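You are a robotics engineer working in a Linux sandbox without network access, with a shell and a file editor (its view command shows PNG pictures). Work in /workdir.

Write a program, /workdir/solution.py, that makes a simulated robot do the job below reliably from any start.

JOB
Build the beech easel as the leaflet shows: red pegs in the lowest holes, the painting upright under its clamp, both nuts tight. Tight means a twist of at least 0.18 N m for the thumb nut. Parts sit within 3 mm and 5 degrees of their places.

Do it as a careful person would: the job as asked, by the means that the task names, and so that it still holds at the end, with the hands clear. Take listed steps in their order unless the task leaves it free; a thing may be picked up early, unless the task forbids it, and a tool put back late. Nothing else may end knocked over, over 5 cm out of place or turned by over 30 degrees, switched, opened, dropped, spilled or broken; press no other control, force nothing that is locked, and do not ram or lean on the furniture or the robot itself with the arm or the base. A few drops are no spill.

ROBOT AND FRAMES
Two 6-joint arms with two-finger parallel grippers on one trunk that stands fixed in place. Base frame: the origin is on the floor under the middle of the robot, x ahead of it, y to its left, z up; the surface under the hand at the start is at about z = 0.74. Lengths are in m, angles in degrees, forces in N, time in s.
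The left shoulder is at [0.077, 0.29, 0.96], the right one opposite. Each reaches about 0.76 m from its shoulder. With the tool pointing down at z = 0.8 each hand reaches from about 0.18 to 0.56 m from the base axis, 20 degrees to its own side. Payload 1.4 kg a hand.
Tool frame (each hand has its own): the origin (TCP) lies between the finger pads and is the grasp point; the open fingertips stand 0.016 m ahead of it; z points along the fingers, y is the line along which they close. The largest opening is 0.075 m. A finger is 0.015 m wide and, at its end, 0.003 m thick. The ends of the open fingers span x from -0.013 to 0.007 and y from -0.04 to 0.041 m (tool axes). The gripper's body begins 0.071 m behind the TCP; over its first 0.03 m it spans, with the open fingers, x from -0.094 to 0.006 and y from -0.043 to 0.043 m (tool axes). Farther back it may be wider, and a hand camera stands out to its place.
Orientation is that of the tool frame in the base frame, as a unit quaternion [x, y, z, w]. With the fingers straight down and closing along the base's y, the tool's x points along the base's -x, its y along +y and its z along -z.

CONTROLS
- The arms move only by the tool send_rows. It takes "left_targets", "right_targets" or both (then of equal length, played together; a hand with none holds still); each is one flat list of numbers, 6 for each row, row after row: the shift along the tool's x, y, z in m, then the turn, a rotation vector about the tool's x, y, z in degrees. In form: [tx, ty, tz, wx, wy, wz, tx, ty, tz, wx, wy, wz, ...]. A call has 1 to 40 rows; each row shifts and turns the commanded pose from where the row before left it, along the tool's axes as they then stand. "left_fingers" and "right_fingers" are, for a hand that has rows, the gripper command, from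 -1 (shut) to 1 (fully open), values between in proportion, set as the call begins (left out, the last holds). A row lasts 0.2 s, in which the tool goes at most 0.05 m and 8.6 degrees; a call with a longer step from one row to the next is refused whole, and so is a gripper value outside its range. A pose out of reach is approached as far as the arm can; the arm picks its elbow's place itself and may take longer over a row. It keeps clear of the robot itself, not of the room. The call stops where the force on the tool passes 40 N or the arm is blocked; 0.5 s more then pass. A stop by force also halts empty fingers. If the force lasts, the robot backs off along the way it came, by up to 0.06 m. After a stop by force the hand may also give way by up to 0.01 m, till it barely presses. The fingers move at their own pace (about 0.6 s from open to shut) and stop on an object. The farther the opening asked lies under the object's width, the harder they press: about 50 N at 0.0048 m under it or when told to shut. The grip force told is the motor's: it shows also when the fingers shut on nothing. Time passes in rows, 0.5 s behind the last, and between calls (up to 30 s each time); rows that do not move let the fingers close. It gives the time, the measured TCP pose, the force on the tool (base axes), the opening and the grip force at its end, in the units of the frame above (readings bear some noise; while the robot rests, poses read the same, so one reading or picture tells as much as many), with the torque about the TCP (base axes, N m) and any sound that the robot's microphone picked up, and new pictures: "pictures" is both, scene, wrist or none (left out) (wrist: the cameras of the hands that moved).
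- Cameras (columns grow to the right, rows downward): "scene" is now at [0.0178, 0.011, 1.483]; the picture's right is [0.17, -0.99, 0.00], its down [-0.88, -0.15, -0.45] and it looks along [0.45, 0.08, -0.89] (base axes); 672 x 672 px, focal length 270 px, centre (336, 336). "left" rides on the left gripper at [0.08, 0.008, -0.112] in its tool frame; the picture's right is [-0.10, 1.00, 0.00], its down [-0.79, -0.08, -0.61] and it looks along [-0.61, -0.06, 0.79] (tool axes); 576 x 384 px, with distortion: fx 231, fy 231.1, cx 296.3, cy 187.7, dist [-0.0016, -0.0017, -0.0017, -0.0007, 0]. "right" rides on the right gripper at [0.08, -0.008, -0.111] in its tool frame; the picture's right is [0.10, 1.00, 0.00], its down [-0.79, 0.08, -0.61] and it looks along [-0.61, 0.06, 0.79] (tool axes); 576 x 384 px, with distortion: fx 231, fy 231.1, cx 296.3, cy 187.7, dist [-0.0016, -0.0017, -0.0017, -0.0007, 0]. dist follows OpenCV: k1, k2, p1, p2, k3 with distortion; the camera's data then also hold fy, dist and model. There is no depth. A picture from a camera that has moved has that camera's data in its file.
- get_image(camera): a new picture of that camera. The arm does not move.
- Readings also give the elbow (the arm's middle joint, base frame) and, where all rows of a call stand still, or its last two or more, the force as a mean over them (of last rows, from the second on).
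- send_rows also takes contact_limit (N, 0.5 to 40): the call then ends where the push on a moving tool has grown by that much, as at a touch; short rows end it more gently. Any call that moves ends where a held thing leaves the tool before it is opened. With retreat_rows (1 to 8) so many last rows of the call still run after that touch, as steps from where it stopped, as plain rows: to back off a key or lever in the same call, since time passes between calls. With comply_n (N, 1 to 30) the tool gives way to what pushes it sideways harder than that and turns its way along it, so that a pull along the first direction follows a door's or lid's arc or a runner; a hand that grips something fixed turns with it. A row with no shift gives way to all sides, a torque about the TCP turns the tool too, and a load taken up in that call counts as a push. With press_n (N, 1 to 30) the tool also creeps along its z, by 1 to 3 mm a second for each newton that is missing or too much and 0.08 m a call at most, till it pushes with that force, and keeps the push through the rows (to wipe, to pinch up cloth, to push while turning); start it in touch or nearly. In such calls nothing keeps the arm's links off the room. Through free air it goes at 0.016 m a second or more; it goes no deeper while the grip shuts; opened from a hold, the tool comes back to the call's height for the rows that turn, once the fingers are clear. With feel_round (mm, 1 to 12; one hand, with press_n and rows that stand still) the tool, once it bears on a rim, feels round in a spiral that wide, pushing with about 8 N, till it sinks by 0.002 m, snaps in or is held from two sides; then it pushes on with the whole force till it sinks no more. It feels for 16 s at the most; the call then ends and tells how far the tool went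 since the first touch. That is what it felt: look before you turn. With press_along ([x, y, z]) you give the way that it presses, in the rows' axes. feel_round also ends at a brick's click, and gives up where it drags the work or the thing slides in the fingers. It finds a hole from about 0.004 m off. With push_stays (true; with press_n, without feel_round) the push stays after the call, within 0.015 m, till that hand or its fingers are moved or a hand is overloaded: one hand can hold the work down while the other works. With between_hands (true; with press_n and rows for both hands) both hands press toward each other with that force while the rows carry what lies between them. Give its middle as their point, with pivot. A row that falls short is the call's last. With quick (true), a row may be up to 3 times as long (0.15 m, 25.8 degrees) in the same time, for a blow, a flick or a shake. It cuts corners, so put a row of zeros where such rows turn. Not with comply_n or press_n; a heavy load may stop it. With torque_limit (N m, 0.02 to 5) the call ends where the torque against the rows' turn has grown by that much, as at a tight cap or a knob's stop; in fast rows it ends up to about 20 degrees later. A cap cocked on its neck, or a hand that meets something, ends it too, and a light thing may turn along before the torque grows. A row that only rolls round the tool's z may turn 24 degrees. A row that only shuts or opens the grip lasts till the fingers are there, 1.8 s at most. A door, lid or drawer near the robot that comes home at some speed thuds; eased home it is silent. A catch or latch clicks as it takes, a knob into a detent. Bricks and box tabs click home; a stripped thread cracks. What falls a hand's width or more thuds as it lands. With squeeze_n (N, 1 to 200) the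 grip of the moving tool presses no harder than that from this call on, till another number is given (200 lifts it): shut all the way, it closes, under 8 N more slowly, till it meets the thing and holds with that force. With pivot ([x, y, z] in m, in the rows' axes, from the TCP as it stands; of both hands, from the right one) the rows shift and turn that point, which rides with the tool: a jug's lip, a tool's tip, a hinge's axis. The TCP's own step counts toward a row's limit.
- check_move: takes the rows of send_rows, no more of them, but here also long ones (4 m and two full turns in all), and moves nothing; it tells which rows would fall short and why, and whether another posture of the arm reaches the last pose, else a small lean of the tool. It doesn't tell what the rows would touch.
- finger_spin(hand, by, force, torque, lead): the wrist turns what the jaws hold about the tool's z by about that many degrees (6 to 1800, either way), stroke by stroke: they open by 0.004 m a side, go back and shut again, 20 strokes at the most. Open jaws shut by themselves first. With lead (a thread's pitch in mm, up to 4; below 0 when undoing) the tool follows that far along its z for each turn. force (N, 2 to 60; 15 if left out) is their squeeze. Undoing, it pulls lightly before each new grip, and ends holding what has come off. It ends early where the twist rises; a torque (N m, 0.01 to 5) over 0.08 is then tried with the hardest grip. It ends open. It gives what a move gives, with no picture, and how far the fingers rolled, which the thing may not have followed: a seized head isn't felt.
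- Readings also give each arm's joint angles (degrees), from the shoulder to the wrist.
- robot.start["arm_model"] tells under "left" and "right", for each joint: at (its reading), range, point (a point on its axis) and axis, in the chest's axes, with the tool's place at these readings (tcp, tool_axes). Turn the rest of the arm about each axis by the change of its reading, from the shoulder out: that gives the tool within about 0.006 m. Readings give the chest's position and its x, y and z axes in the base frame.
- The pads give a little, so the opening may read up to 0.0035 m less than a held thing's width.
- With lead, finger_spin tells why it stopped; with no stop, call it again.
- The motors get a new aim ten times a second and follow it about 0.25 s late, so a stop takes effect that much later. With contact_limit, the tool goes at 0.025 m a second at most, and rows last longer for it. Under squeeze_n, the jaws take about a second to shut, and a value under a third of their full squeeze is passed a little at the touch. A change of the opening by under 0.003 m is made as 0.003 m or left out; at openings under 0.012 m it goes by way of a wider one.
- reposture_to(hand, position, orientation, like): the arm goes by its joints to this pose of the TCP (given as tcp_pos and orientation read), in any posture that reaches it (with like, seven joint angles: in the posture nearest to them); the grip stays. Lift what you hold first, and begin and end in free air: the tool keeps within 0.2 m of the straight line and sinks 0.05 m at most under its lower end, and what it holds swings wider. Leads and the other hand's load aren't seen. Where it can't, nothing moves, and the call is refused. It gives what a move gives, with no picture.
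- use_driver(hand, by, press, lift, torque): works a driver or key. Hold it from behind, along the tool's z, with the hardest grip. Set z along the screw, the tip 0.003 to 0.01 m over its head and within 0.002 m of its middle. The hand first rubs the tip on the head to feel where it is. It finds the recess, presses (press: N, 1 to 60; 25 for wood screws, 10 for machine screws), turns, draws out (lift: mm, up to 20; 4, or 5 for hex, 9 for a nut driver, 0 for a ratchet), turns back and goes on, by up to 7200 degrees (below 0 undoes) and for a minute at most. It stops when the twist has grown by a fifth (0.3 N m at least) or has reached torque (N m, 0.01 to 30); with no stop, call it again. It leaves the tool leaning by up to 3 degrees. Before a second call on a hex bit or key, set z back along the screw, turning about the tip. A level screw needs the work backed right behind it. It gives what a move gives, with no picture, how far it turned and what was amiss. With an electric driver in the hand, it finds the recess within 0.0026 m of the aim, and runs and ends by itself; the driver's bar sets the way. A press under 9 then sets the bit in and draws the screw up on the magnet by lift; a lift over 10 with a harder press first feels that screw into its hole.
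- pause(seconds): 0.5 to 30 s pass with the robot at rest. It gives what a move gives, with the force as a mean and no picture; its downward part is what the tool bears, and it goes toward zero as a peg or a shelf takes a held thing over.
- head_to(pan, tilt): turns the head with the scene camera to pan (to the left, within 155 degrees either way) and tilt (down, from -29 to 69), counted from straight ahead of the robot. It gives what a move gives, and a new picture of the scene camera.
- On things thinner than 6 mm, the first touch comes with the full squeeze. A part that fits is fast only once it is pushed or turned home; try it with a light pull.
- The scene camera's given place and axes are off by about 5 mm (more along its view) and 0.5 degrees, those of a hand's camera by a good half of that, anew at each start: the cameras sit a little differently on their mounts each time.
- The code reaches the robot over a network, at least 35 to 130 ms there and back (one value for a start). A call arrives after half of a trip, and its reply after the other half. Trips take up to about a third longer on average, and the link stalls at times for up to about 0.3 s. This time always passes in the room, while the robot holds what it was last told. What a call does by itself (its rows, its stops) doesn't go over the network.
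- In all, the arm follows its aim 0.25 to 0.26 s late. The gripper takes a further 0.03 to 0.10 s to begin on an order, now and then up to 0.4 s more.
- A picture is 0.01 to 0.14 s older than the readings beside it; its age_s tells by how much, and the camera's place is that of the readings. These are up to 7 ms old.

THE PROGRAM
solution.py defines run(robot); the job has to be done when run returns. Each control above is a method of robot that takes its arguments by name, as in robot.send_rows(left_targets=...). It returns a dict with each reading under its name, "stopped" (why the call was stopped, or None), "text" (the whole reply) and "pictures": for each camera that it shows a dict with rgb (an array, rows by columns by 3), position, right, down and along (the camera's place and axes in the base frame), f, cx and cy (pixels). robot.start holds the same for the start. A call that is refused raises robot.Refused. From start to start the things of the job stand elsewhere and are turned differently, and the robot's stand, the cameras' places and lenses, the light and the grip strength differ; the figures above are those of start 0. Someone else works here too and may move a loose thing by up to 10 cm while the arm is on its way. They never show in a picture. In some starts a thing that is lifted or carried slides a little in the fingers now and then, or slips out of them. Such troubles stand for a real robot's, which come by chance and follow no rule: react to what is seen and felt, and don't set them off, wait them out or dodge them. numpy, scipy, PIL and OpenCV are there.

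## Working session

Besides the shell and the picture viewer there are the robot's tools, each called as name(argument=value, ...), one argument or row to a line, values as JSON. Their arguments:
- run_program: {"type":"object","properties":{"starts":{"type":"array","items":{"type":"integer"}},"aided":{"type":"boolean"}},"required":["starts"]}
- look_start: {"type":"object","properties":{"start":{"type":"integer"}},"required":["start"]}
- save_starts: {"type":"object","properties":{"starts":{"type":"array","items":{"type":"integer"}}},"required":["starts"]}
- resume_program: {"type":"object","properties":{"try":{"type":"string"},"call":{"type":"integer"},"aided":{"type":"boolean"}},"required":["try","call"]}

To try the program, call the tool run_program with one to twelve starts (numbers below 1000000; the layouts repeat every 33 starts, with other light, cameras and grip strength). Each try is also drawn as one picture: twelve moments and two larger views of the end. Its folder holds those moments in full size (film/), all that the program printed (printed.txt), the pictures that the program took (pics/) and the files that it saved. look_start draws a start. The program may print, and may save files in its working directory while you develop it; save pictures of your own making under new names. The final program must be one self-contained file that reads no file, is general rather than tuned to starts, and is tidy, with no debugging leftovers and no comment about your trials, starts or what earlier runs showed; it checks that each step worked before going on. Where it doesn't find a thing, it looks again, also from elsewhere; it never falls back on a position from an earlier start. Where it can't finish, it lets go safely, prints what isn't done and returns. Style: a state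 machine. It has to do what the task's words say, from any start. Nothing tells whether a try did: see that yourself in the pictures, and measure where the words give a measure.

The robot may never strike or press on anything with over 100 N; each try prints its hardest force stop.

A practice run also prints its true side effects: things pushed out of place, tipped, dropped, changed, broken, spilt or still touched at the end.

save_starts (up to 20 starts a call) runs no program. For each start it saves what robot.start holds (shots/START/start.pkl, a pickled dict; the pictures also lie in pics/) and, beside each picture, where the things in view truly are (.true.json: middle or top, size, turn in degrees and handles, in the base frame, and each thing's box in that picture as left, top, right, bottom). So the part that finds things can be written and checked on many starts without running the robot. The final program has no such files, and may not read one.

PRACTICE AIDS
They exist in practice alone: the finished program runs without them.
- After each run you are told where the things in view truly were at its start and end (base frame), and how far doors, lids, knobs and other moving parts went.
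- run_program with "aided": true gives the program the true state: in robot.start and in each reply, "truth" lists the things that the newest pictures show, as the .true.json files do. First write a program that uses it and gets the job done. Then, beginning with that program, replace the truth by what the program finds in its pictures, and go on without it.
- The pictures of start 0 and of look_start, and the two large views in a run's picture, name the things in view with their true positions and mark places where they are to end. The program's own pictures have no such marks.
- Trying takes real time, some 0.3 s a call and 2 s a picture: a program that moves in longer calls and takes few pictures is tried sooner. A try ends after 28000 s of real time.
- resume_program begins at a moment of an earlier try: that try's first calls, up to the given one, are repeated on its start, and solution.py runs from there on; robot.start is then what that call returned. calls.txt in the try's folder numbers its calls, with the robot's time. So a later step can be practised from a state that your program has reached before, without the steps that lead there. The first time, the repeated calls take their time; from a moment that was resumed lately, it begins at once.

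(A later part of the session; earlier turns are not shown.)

```bash
cd /workdir/dev; cat eye.py belief.py
```

```text
# ---------------------------------------------------------------- pictures

LUMA = np.float32([0.3, 0.55, 0.15])


class Picture:
    """One camera picture with its lens."""

    def __init__(self, data):
        self.rgb = np.ascontiguousarray(data['rgb'][:, :, :3]).astype(np.float32)
        self.height, self.width = self.rgb.shape[:2]
        self.f = np.array([data['f'], data.get('fy', data['f'])])
        self.centre = np.array([data['cx'], data['cy']]) - 0.5
        self.dist = np.array(data.get('dist', np.zeros(5)), float)
        axes = Rotation.from_matrix(np.c_[data['right'], data['down'], data['along']]).as_matrix()
        self.read_pose = at(data['position'], axes)
        self.dark = 0.06 * float(self.rgb.mean()) + 2.0

    def project(self, points):
        """Pixels of points given in the camera's frame."""
        p = points[..., :2] / np.maximum(points[..., 2:], 1e-3)
        x, y = p[..., 0], p[..., 1]
        r2 = np.minimum(x * x + y * y, 4.0)
        k1, k2, p1, p2, k3 = self.dist
        radial = 1 + r2 * (k1 + r2 * (k2 + r2 * k3))
        return np.stack([x * radial + 2 * p1 * x * y + p2 * (r2 + 2 * x * x),
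                         y * radial + 2 * p2 * x * y + p1 * (r2 + 2 * y * y)], -1) * self.f + self.centre

    def inside(self, pixels, border=3):
        return ((pixels >= border) & (pixels <= [self.width - 1 - border, self.height - 1 - border])).all(-1)

    def sample(self, pixels, image=None):
        if not pixels.size:
            return np.zeros(pixels.shape[:-1] + (3,), np.float32)
        pixels = pixels.astype(np.float32)
        return cv2.remap(self.rgb if image is None else image, pixels[..., 0], pixels[..., 1], cv2.INTER_LINEAR,
                         borderMode=cv2.BORDER_REPLICATE)

    def tones(self, rgb):
        """Warmth (red against blue) and brightness, both as logarithms."""
        rgb = np.maximum(rgb, 0) + self.dark
        return np.log(rgb[..., 0] / rgb[..., 2]), np.log(rgb @ LUMA)


def cast(things, eye, rays):
    """First meeting of rays with things (shape, pose): distance, normal, surface and the thing's number."""
    n = len(rays)
    distance, normal = np.full(n, np.inf), np.tile(UP, (n, 1))
    surface, owner = np.zeros(n, int), np.full(n, -1)
    for k, (shape, T) in enumerate(things):
        origin, local = T[:3, :3].T @ (eye - T[:3, 3]), rays @ T[:3, :3]
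        with np.errstate(divide='ignore', invalid='ignore'):
            a, b = (shape.lo - 1e-5 - origin) / local, (shape.hi + 1e-5 - origin) / local
        enter, leave = np.minimum(a, b).max(1), np.maximum(a, b).min(1)
        near = np.nonzero((enter <= leave) & (leave > 0) & (enter < distance))[0]
        if len(near):
            d, nrm, s = shape.cast(origin, local[near])
            first = d < distance[near]
            hit = near[first]
            distance[hit], normal[hit], surface[hit], owner[hit] = d[first], nrm[first] @ T[:3, :3].T, s[first], k
    return distance, normal, surface, owner


class Edges:
    """The edge points of some things that a picture should show, and the steps in colour found across each."""

    def __init__(self, picture, camera, things, wanted, spacing=4.0):
        self.picture, self.camera = picture, camera
        eye, f = camera[:3, 3], picture.f[0]
        rows = [np.zeros((0, 11))]
        for k in wanted:
            shape, T = things[k]
            if not shape.lines and not shape.circles:
                continue
            local_eye = apply(inv(T), eye)
            away = max(np.linalg.norm(local_eye - np.clip(local_eye, shape.lo, shape.hi)), 0.06)
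            p, t, e = shape.outline(local_eye, spacing * away / f)
            rows.append(np.c_[apply(T, p), t @ T[:3, :3].T, p, e + 1000 * k, np.full(len(p), k)])
        rows = np.vstack(rows)
        seen = apply(inv(camera), rows[:, :3])
        rows = rows[(seen[:, 2] > 0.02) & picture.inside(picture.project(seen), 4)]
        ray = rows[:, :3] - eye
        away = np.linalg.norm(ray, axis=1)
        across = np.cross(ray, rows[:, 3:6]) / away[:, None]
        broad = np.linalg.norm(across, axis=1)
        across = unit(across)
        depth = ray @ camera[:3, 2]
        aside = across * (1.5 * depth / f)[:, None]
        met = cast(things, eye, unit(np.vstack([ray, ray - aside, ray + aside])))
        distance, normal, surface, owner = [m.reshape(3, len(rows), *m.shape[1:]) for m in met]
        front = (owner[1:] != rows[:, 10]) & (distance[1:] < away - 0.004)
        warmth, light = WARMTH[surface[1:]], BRIGHTNESS[surface[1:]] + 0.5 * (normal[1:, :, 2] - 1)
        alike = (surface[1] == surface[2]) & ((normal[1] * normal[2]).sum(1) > 0.93)
        keep = ((distance[0] > away - 0.0006) & (broad > 0.25) & ~front.any(0) & ~alike
                & (owner[1:] == rows[:, 10]).any(0))
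        rows, self.warmth, self.light = rows[keep], warmth[:, keep], light[:, keep]
        self.point, self.local = rows[:, :3], rows[:, 6:9]
        with np.errstate(invalid='ignore'):
            bold = (np.abs(np.diff(self.warmth, axis=0)) > 0.7) | (np.abs(np.diff(self.light, axis=0)) > 0.7)
        self.plain = np.where(bold[0], 1.0, 0.35)
        self.edge, self.thing = rows[:, 9].astype(int), rows[:, 10].astype(int)
        self.pixel = self.pixels(self.point)
        along = unit(self.pixels(self.point + 1e-4 * rows[:, 3:6]) - self.pixel)
        self.normal = along[:, ::-1] * [1, -1]
        self.gain = np.stack([((self.pixels(self.point + 1e-5 * e) - self.pixel) * self.normal).sum(1) / 1e-5
                              for e in np.eye(3)], 1)
        side = np.sign((self.gain * across[keep]).sum(1))[:, None]
        self.normal, self.gain = self.normal * side, self.gain * side

    def pixels(self, points):
        return self.picture.project(apply(inv(self.camera), points))

    def search(self, reach):
        """Scores the colour steps within reach pixels of each point against the step expected there."""
        t = np.arange(-2 * int(reach) - 6, 2 * int(reach) + 7) / 2.0
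        line = self.pixel[:, None] + t[:, None] * self.normal[:, None]
        along = (self.normal[:, ::-1] * [1, -1])[:, None]
        rgb = sum(self.picture.sample(line + s * along) for s in (-1.2, 0.0, 1.2)) / 3
        slope = (rgb[:, 6:-4] - rgb[:, 4:-6]) + 0.7 * (rgb[:, 7:-3] - rgb[:, 3:-7])
        slope = np.linalg.norm(slope + 0.7 * slope.mean(-1, keepdims=True), axis=-1)
        a, b, c = slope[:, :-2], slope[:, 1:-1], slope[:, 2:]
        peak = (b > a) & (b >= c) & self.picture.inside(line[:, 6:-6], 2)
        place = t[6:-6] + 0.25 * (a - c) / np.minimum(a - 2 * b + c, -1e-6)
        before = self.picture.tones((rgb[:, 1:-11] + rgb[:, 2:-10] + rgb[:, 3:-9]) / 3)
        after = self.picture.tones((rgb[:, 9:-3] + rgb[:, 10:-2] + rgb[:, 11:-1]) / 3)
        warmer, brighter = after[0] - before[0], after[1] - before[1]
        want_warmer, want_brighter = [(v[1] - v[0])[:, None] for v in (self.warmth, self.light)]
        with np.errstate(invalid='ignore', divide='ignore'):
            by_colour = np.clip(warmer / want_warmer * 2.2 - 0.2, 0, 1)
            by_light = np.where(np.abs(want_brighter) > 0.22, np.clip(brighter * np.sign(want_brighter) / 0.2 - 0.2, 0, 1),
                                0.6 * np.clip(np.hypot(brighter, 0.5 * warmer) / 0.2 - 0.3, 0, 1))
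            score = np.where(np.abs(want_warmer) > 0.7, by_colour, by_light)
            for tone, want in zip((before[0], after[0]), self.warmth):
                score = score * np.nan_to_num(np.clip((0.95 - np.abs(tone - want[:, None])) / 0.35, 0, 1), nan=1.0)
        strongest = maximum_filter1d(b, 9, axis=1)
        score = np.where(peak, score * np.clip(2.5 * b / (strongest + 1e-6) - 1.25, 0, 1), 0.0)
        best = np.argsort(-score, axis=1)[:, :min(8, 2 + int(reach) // 3)]
        self.score, self.place = np.take_along_axis(score, best, 1), np.take_along_axis(place, best, 1)
        self.place = np.where(self.score > 0, self.place, 0.0)
        return self

    def match(self, moved, width):
        """For points moved by so many pixels: where their edges lie, and how sure that is (0 to 1)."""
        like = self.score * np.exp(-0.5 * ((self.place - moved[:, None]) / width) ** 2)
        sharp = like ** 3
        sure = like.max(1)
        return (sharp * self.place).sum(1) / (sharp.sum(1) + 1e-30), sure


# ---------------------------------------------------------------- what is known, and how well
# One Kalman filter holds the errors of the joint readings, the cameras' mounts and the parts' poses.

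def spread(shift_mm, turn_degrees):
    return np.r_[np.ones(3) * shift_mm * MM, np.radians(np.ones(3) * turn_degrees)]


def on_table(shift_mm, turn_degrees):
    return spread((shift_mm, shift_mm, 0.05), (0.05, 0.05, turn_degrees))


class Belief:
    def __init__(self):
        self.mean, self.covariance = np.zeros(0), np.zeros((0, 0))

    def grow(self, n):
        self.mean, self.covariance = np.pad(self.mean, (0, n)), np.pad(self.covariance, (0, n))
        return np.arange(len(self.mean) - n, len(self.mean))

    def fade(self, slots, keep, noise):
        """Keeps a share of what is known of some numbers and adds noise to them."""
        scale = np.ones(len(self.mean))
        scale[slots] = keep
        self.mean = self.mean * scale
        self.covariance = self.covariance * np.outer(scale, scale)
        self.covariance[slots, slots] += np.square(noise)

    def root(self):
        values, vectors = np.linalg.eigh(self.covariance)
        return vectors * np.sqrt(np.maximum(values, 0))


class Frame:
    """A pose within a parent frame (or in the base frame), uncertain by a twist about a pivot."""

    def __init__(self, belief):
        self.belief, self.slots = belief, belief.grow(6)
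        self.parent, self.nominal, self.pivot, self.spread = None, SAME, np.zeros(3), np.zeros(6)

    def fix(self, parent, nominal, doubt, pivot=None):
        self.parent, self.nominal, self.spread = parent, nominal, doubt
        self.pivot = nominal[:3, 3] if pivot is None else pivot
        self.belief.fade(self.slots, 0, doubt)
        return self

    def stir(self, doubt):
        self.belief.fade(self.slots, 1, doubt)

    def local(self):
        return about(self.pivot, twisted(self.belief.mean[self.slots])) @ self.nominal

    def pose(self):
        return self.parent.pose() @ self.local() if self.parent else self.local()

    def jacobian(self):
        """How each number of the state moves this frame, as twists about the base's origin."""
        J = self.parent.jacobian() if self.parent else np.zeros((6, len(self.belief.mean)))
        T = self.parent.pose() if self.parent else SAME
        axes, pivot = T[:3, :3], apply(T, self.pivot + self.belief.mean[self.slots[:3]])
        J[:, self.slots] = np.block([[axes, np.cross(pivot, axes.T).T], [np.zeros((3, 3)), axes]])
        return J


class Tool:
    """A hand's true frame: its joint readings are off by a steady part and by one that changes as it moves."""
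    STEADY = np.radians([1.7, 1.8, 1.8, 1.8, 1.8, 1.8])
    CHANGING = np.radians([0.25, 0.25, 0.3, 0.35, 0.35, 0.4])

    def __init__(self, belief, hand, readings):
        self.belief, self.hand, self.readings = belief, hand, readings
        self.steady, self.changing = belief.grow(6), belief.grow(6)
        belief.fade(self.steady, 0, self.STEADY)
        belief.fade(self.changing, 0, self.CHANGING)

    def moved(self, readings):
        keep = math.exp(-max(norm(readings - self.readings) - 0.1, 0) / 25)
        self.belief.fade(self.changing, keep, self.CHANGING * math.sqrt(1 - keep * keep))
        self.readings = readings

    def play(self):
        return 0.6 * self.STEADY

    def stir(self, doubt):
        self.belief.fade(self.steady, 1, doubt)

    def offset(self):
        return np.degrees(self.belief.mean[self.steady] + self.belief.mean[self.changing])

    def angles(self):
        return self.readings + self.offset()

    def pose(self):
        return fk(self.hand, self.angles())

    def jacobian(self):
        J = np.zeros((6, len(self.belief.mean)))
        J[:, self.steady] = J[:, self.changing] = joint_twists(self.hand, self.angles())
        return J


class Fit:
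    """Moves the state so that the edges of some things fall on the edges in a picture.

    The scenery is a function that gives all things as (shape, pose, frame); the chosen frames are fitted.
    """

    def __init__(self, picture, camera, scenery, chosen):
        self.picture, self.camera, self.scenery, self.chosen = picture, camera, scenery, chosen
        self.belief = belief = camera.belief
        prior, root = belief.mean, belief.root()
        self.step, self.information, doubt = np.zeros(len(prior)), np.eye(len(prior)), None
        for _ in range(6):
            edges, rows = self.edges(7.0 if doubt is None or doubt > 3 else 4.0)
            if len(rows) < 5:
                break
            rows = rows @ root
            now = float(np.percentile(norm(rows), 85))
            doubt = now if doubt is None else min(now, doubt)
            moved = self.improve(edges, rows, doubt, doubt / now)
            belief.mean = prior + root @ self.step
            if doubt < 1.0 and moved < 0.6:
                break
            doubt = max(doubt / 3, min(moved / 4, doubt * 0.9))
        self.mean, self.covariance = belief.mean, root @ np.linalg.solve(self.information, root.T)
        self.seen, self.support = self.judge()
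        belief.mean = prior

    def edges(self, spacing):
        things = self.scenery()
        wanted = [k for k, thing in enumerate(things) if thing[2] in self.chosen]
        edges = Edges(self.picture, self.camera.pose(), [thing[:2] for thing in things], wanted, spacing)
        self.owners = [thing[2] for thing in things]
        rows, own = np.zeros((len(edges.point), len(self.belief.mean))), self.camera.jacobian()
        for k in np.unique(edges.thing):
            its = edges.thing == k
            gain = edges.gain[its]
            rows[its] = np.c_[gain, np.cross(edges.point[its], gain)] @ (things[k][2].jacobian() - own)
        return edges, rows

    def improve(self, edges, rows, doubt, share):
        """One round: a sampled search where the doubt (pixels) is large, then weighted least squares."""
        reach, width = int(np.clip(3 * doubt + 3, 4, 48)), float(np.clip(doubt / 3, 0.9, 5.0))
        edges.search(reach)
        change = self.sample(edges, rows, reach, width, share) if doubt > 1.5 else np.zeros(len(self.step))
        _, edge, count = np.unique(edges.edge, return_inverse=True, return_counts=True)
        bias = 0.15 ** 2 + (0.12 * MM * norm(edges.gain)) ** 2
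        for width in (width * 1.3, width, width, width):
            found, sure = edges.match(rows @ change, width)
            weight = sure / ((0.45 * width) ** 2 + count[edge] * (bias + (0.25 * (width - 0.9)) ** 2))
            self.information = np.eye(len(change)) + (rows.T * weight) @ rows
            change = np.linalg.solve(self.information, (rows.T * weight) @ found - self.step)
        self.step = self.step + change
        return float(np.percentile(np.abs(rows @ change), 90))

    def sample(self, edges, rows, reach, width, share):
        values, vectors = np.linalg.eigh(rows.T @ rows / len(rows))
        modes = vectors[:, -int(np.clip((np.sqrt(np.abs(values)) * share > 0.25 * width).sum(), 1, 6)):]
        moves = (rows @ modes)[::len(rows) // 500 + 1].astype(np.float32)
        grid = np.arange(-2 * reach, 2 * reach + 1) / 2
        like = (edges.score[..., None] * np.exp(-0.5 * ((edges.place[..., None] - grid) / width) ** 2)).max(1)
        like = like[::len(rows) // 500 + 1]
        random = np.random.default_rng(0)
        mean, covariance = np.zeros(modes.shape[1]), np.eye(modes.shape[1]) * share ** 2 * 1.3
        for _ in range(4):
            tried = np.vstack([mean, random.multivariate_normal(mean, covariance, 700)]).astype(np.float32)
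            index = np.clip(np.rint(2 * tried @ moves.T).astype(int) + 2 * reach, 0, 4 * reach)
            score = like[np.arange(len(like)), index].mean(1) - 0.004 * ((tried + self.step @ modes) ** 2).sum(1)
            best = tried[np.argsort(-score)[:20]]
            mean, covariance = best[0], np.atleast_2d(np.cov(best.T)) * 1.2 + 1e-9 * np.eye(len(mean))
        return modes @ mean

    def judge(self):
        """For each chosen frame: how many edge points should show, and what share of them does."""
        edges, _ = self.edges(4.0)
        sure = edges.search(3).match(np.zeros(len(edges.point)), 1.0)[1]
        seen, support = {}, {}
        for frame in self.chosen:
            its = np.isin(edges.thing, [k for k, owner in enumerate(self.owners) if owner is frame])
            seen[frame] = float(edges.plain[its].sum())
            support[frame] = float(sure[its] @ edges.plain[its] / (seen[frame] + 1e-9))
        self.final = edges
        return seen, support

    def total(self):
        return sum(self.support[frame] * self.seen[frame] for frame in self.chosen)

    def accept(self):
        self.belief.mean, self.belief.covariance = self.mean, self.covariance
```

```bash
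cd /workdir/dev; cat space.py world.py
```

```text
# ---------------------------------------------------------------- room to move
# The robot and what it carries are balls (x, y, z, radius); obstacles are boxes.

FAR = 0.05
ROBOT_BOXES = [(-80, 165, -410, 410, 820, 890), (-50, 50, -50, 50, 890, 1600)]


def steps(a, b, stride):
    return np.linspace(a, b, max(2, math.ceil(abs(b - a) / stride) + 1))


def finger_balls():
    balls = []
    for z in np.r_[16, 11, 6, 0:-67:-7.3]:
        back, outside = [np.interp(-z, -FINGER_Z, side) for side in (FINGER_BACK, FINGER_OUTSIDE)]
        radius = float(np.clip(-z / 15, 0, 2))
        balls += [(x, y, z, radius) for x in steps(back, FINGER_FRONT, 9) for y in (0, outside)]
        balls += [(x, outside / 2, z, radius) for x in (back, FINGER_FRONT) if outside > 10]
    return np.array(balls) * MM


def palm_balls(hand):
    balls = [(x, y, -74, 13) for x in steps(-83, -5, 12) for y in steps(-32, 32, 12)]
    balls += [(-80, 0, -94, 20), (86, 8 * SIDE[hand], -119, 20)] + [(-44, 0, z, 33) for z in (-100, -122, -144, -166)]
    return np.array(balls + [(x, 8 * SIDE[hand], -125, 8) for x in steps(-15, 70, 9)]) * MM


FINGER_BALLS = finger_balls()
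PALM_BALLS = {hand: palm_balls(hand) for hand in HANDS}
LINK_BALLS = {0: np.array([(0, 0, z, 0.042) for z in steps(0.1, 0.22, 0.04)] + [(0, 0, 0.264, 0.06)]),
              1: np.array([(-0.06, 0, z, 0.04) for z in steps(0.02, 0.245, 0.035)]),
              2: np.array([(-0.06, 0, 0.074, 0.042), (-0.05, 0, 0.03, 0.036)])}


def hand_balls(hand, opening):
    finger = FINGER_BALLS + [0, opening / 2, 0, 0]
    return np.vstack([finger, finger * [1, -1, 1, 1], PALM_BALLS[hand]])


def part_balls(kind, stride=0.009):
    """Points along the edges of a part's bulk."""
    points = []
    for box in kind.bulk:
        for k in range(3):
            points += list(itertools.product(*[steps(*box[i], stride) if i == k else box[i] for i in range(3)]))
    return np.pad(np.array(points), ((0, 0), (0, 1)))


def carried(T, balls):
    centres = apply(T, balls[:, :3])
    return np.concatenate([centres, np.broadcast_to(balls[:, 3:], centres.shape[:-1] + (1,))], -1)


def arm_balls(frames):
    return np.concatenate([carried(frames[k], balls) for k, balls in LINK_BALLS.items()], -2)


def whole_arm(hand, q):
    frames = link_frames(hand, q)
    return np.vstack([carried(frames[-1], hand_balls(hand, FULL_OPENING)[::5]), arm_balls(frames)])


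class Obstacles:
    """Boxes, each with its owner."""

    def __init__(self):
        self.boxes = []

    def add(self, T, bulk, owner=None, round=False):
        for box in bulk:
            centre, half = T @ at(box.mean(1)), (box[:, 1] - box[:, 0]) / 2
            reach = np.abs(centre[:3, :3]) @ half + FAR
            self.boxes.append((inv(centre), half, round, centre[:3, 3] - reach, centre[:3, 3] + reach, owner))
        return self

    def add_part(self, kind, T, owner=None):
        return self.add(T, kind.bulk, owner, kind.round)

    def distances(self, balls):
        """For a stack of sets of balls, the distance of each set from each box, up to FAR."""
        result = np.full((len(balls), len(self.boxes)), FAR)
        columns = np.ascontiguousarray(np.moveaxis(balls, -1, 0), np.float32)
        low, high = (columns[:3] - columns[3]).min(2).T, (columns[:3] + columns[3]).max(2).T
        for k, (into, half, round, box_low, box_high, _) in enumerate(self.boxes):
            near = np.nonzero(((low < box_high) & (high > box_low)).all(1))[0]
            if len(near):
                some = columns[:, near].reshape(4, -1)
                p = np.abs(np.float32(into[:3, :3]) @ some[:3] + np.float32(into[:3, 3:]))
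                if round:
                    p[0], p[1] = np.hypot(p[0], p[1]), 0
                p -= np.float32(half[:, None])
                inside = np.minimum(np.maximum(np.maximum(p[0], p[1]), p[2]), 0)
                outside = np.sqrt(np.square(np.maximum(p, 0)).sum(0))
                result[near, k] = np.minimum((inside + outside - some[3]).reshape(len(near), -1).min(1), FAR)
        return result

    def clearance(self, balls):
        return self.distances(balls).min(1, initial=FAR)

    def touched(self, balls, margin):
        near = self.distances(balls).min(0) < margin
        return list(dict.fromkeys(box[-1] for box, hit in zip(self.boxes, near) if hit))


ROBOT = Obstacles().add(SAME, np.array(ROBOT_BOXES).reshape(-1, 3, 2) * MM + np.array([-0.008, 0.008]))


def over_table(balls, table_z=TABLE_Z):
    return (balls[..., 2] - balls[..., 3]).min(-1) - table_z


class Space:
    """How much room one arm has, with a given grip and load, among obstacles and beside the other arm."""

    def __init__(self, hand, opening, obstacles, load=None, other=None):
        self.hand, self.obstacles, self.other = hand, obstacles, other
        self.balls = hand_balls(hand, opening)
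        if load is not None:
            self.balls = np.vstack([self.balls, load])

    def bodies(self, q):
        frames = link_frames(self.hand, q)
        return carried(frames[-1], self.balls), arm_balls(frames)

    def clearance(self, q, table_weight=1.0):
        if len(q) > 200:
            return np.concatenate([self.clearance(q[i:i + 200], table_weight) for i in range(0, len(q), 200)])
        hand, arm = self.bodies(q)
        room = [over_table(hand) * table_weight] + [o.clearance(balls) for o in (self.obstacles, ROBOT) for balls in (hand, arm)]
        coarse = np.concatenate([hand[:, ::4], hand[:, 2 * len(FINGER_BALLS):][:, :len(PALM_BALLS[self.hand])], arm], 1)
        room.append(self.apart(coarse[:, :-arm.shape[1]], np.array([[*SHOULDER[self.hand], 0.09]])))
        if self.other is not None:
            room.append(self.apart(coarse, self.other) - 0.015)
        return np.min(room, 0)

    @staticmethod
    def apart(balls, others):
        square = (np.square(balls[..., :3]).sum(-1)[..., None] + np.square(others[:, :3]).sum(-1)
                  - 2 * balls[..., :3] @ others[:, :3].T)
        return (np.sqrt(np.maximum(square, 0)) - balls[..., 3:] - others[:, 3]).min((1, 2))

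    def path(self, start, goal, offset):
        """Joint waypoints from start to goal that keep well clear, or None."""
        ends = np.array([start, goal])
        room_at_ends = np.minimum(self.clearance(ends), 0.03) - 0.002
        weight = np.array([1.3, 1.3, 1.0, 0.7, 0.6, 0.4])
        low, high = np.maximum(ends.min(0) - 45, LIMITS[:, 0] + offset + [0, 0, 8, 3, 14, 3]), \
            np.minimum(ends.max(0) + 45, LIMITS[:, 1] + offset - [0, 0, 3, 3, 14, 3])
        random = np.random.default_rng(0)

        def free_share(a, b, wanted):
            share = np.linspace(0, 1, int(norm((b - a) * weight) / 2.0) + 2)[1:]
            q = a + (b - a) * share[:, None]
            needed = (room_at_ends + 0.0012 * np.maximum(norm((q[:, None] - ends) * weight) - 3, 0)).min(1)
            blocked = np.nonzero(self.clearance(q) < np.minimum(needed, wanted))[0]
            return 1.0 if not len(blocked) else 0.0 if blocked[0] < 2 else share[blocked[0] - 2]

        def extend(tree, target, wanted):
            nearest = min(tree, key=lambda way: norm((way[-1] - target) * weight))
            share = free_share(nearest[-1], target, wanted)
            if share > 0:
                tree.append(nearest + [nearest[-1] + (target - nearest[-1]) * share])
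            return share

        def shorten(way, wanted):
            for _ in range(30 if len(way) > 2 else 0):
                i, j = sorted(random.integers(0, len(way) - 1, 2))
                a, b = [way[k] + (way[k + 1] - way[k]) * random.uniform() for k in (i, j)]
                if i < j and free_share(a, b, wanted) == 1:
                    way = way[:i + 1] + [a, b] + way[j + 1:]
            kept = [0]
            while kept[-1] < len(way) - 1:
                kept.append(next((j for j in range(len(way) - 1, kept[-1] + 1, -1)
                                  if free_share(way[kept[-1]], way[j], wanted) == 1), kept[-1] + 1))
            return [way[k] for k in kept]

        for wanted, tries in ((0.028, 150), (0.014, 400)):
            trees = [[start]], [[goal]]
            if free_share(start, goal, wanted) == 1:
                return [start, goal]
            for n in range(tries):
                one, two = trees[n % 2], trees[1 - n % 2]
                target = random.uniform(low, high)
                if n % 4 < 2:
                    target = np.clip(one[random.integers(len(one))][-1] + random.normal(0, 12, 6), low, high)
                if extend(one, target, wanted) > 0 and extend(two, one[-1][-1], wanted) == 1:
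                    return shorten(trees[0][-1] + trees[1][-1][-2::-1], wanted)
        return None


# ---------------------------------------------------------------- the world as believed

CELL = 0.0025
MAP = np.stack(np.broadcast_arrays(np.arange(0.1, 1.0, CELL)[:, None], np.arange(-0.8, 0.8, CELL), TABLE_Z), -1)


def read_pose(reply, hand):
    return at(reply[hand + '_tcp_pos'], Rotation.from_quat(reply[hand + '_orientation']).as_matrix())


def read_angles(reply, hand):
    """The six joint readings, with their rounding evened out by the read pose."""
    q = np.array(reply[hand + '_joint angles'])[[0, 1, 3, 4, 5, 6]]
    T, J = fk(hand, q), joint_twists(hand, q)
    J = np.vstack([T[:3, :3].T @ (J[:3] + np.cross(J[3:].T, T[:3, 3]).T), T[:3, :3].T @ J[3:]])
    weight = np.repeat([3.5, 0.9], 3)
    wanted = np.r_[twist(T, read_pose(reply, hand)) * weight, np.zeros(6)]
    return q + np.degrees(np.linalg.lstsq(np.vstack([J * weight[:, None], np.eye(6)]), wanted, rcond=None)[0])


class Part(Frame):
    """One part: loose on the table, in a hand or built in, once it has been found."""

    def __init__(self, belief, kind):
        super().__init__(belief)
        self.kind, self.found, self.seat = kind, False, None

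    def lay(self, T, doubt):
        self.found, self.seat = True, None
        self.fix(None, T, doubt, apply(T, self.kind.shape.middle))

    def middle(self):
        return apply(self.pose(), self.kind.shape.middle)

    def play(self):
        """How far the part may be shifted unnoticed: in the fingers, on the table or in its seat."""
        if isinstance(self.parent, Tool):
            return spread((3, 0.2, 3), (0.3, 5, 0.3))
        return spread(1.5, 2) if self.parent else on_table(5, 0 if self.kind.round else 3)

    def loose(self):
        return self.found and self.seat is None and self.parent is None


class World:
    def __init__(self, start):
        self.belief = Belief()
        self.tools = {hand: Tool(self.belief, hand, read_angles(start, hand)) for hand in HANDS}
        self.opening = {hand: start[hand + '_opening'] for hand in HANDS}
        self.cameras = {'scene': Frame(self.belief)}
        for hand in HANDS:
            mount = inv(read_pose(start, hand)) @ Picture(start['pictures'][hand]).read_pose
            self.cameras[hand] = Frame(self.belief).fix(self.tools[hand], mount, spread(2.2, 0.3))
        self.parts = [Part(self.belief, kind) for kind in KINDS.values() for _ in kind.seats]
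        self.sill = self.parts[0]
        self.furniture = Obstacles()
        self.table = np.minimum(0.15 - np.abs(MAP[..., 0] - 0.48), 0.45 - np.abs(MAP[..., 1]))

    def table_room(self, points):
        """How far points lie within the edges of the table's free top."""
        cells = np.clip(np.rint((points - MAP[0, 0])[..., :2] / CELL), 0, np.subtract(self.table.shape, 1)).astype(int)
        return self.table[cells[..., 0], cells[..., 1]]

    def read(self, reply):
        for hand in HANDS:
            self.tools[hand].moved(read_angles(reply, hand))
            self.opening[hand] = reply[hand + '_opening']

    def aim_head(self, picture):
        self.cameras['scene'].fix(None, picture.read_pose, spread(5, 0.5))

    def jolt(self, drift):
        """Notes that the easel has been dragged by about so much, and that its joints may have given."""
        drift = drift * [1, 1, 0]
        self.sill.nominal, self.sill.pivot = at(drift) @ self.sill.nominal, self.sill.pivot + drift
        self.sill.stir(on_table(2, 1.2))
        for part in self.parts[1:]:
            if part.seat is not None:
                self.belief.fade(part.slots, 0.7, 0.7 * part.kind.play)

    def held(self, hand):
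        return next((part for part in self.parts if part.found and part.parent is self.tools[hand]), None)

    def scenery(self):
        things = [(TABLE, shift(z=TABLE_Z), None)]
        things += [(part.kind.shape, part.pose(), part) for part in self.parts if part.found]
        for hand, tool in self.tools.items():
            T, pad = tool.pose(), shift(y=self.opening[hand] / 2)
            things += [(FINGER, T @ pad, tool), (FINGER, T @ MIRROR @ pad, tool), (PALM, T, None)]
        return things

    def fit(self, picture, camera, chosen, loosened=()):
        """Fits the chosen frames, allowing that some (frame, times its play) have been shifted."""
        covariance = self.belief.covariance
        for frame, scale in loosened:
            frame.stir(scale * frame.play())
        fit = Fit(picture, self.cameras[camera], self.scenery, chosen)
        self.belief.covariance = covariance
        return fit

    def look(self, picture, camera):
        """Learns from a picture; gives, for each part in view, the share of its edges that were found."""
        chosen = [part for part in self.parts if part.found]
        fit, loosened = self.fit(picture, camera, chosen), []
        if camera in HANDS and fit.total() < 0.65 * sum(fit.seen.values()):
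            other = self.fit(picture, camera, chosen, [(self.tools[camera], 1)])
            if other.total() > 1.2 * fit.total() + 3:
                fit, loosened = other, [(self.tools[camera], 1)]
        for part, scale in itertools.product(chosen, (1, 3.5)):
            watched = scale == 1 and (part.parent and part.seat is None or part is self.sill)
            if fit.seen[part] > 8 and fit.support[part] < (0.93 if watched else 0.5 if scale == 1 or not part.loose() else 0):
                other = self.fit(picture, camera, chosen, loosened + [(part, scale)])
                if other.total() - fit.total() > 2 + 0.04 * scale * fit.seen[part] and other.support[part] > 0.4:
                    fit, loosened = other, loosened + [(part, scale)]
        support = {part: fit.support[part] for part in chosen if fit.seen[part] > 8}
        if min(support.values(), default=1) < 0.25:
            fit = self.fit(picture, camera, [part for part in chosen if support.get(part, 1) >= 0.25], loosened)
        fit.accept()
        return support
```

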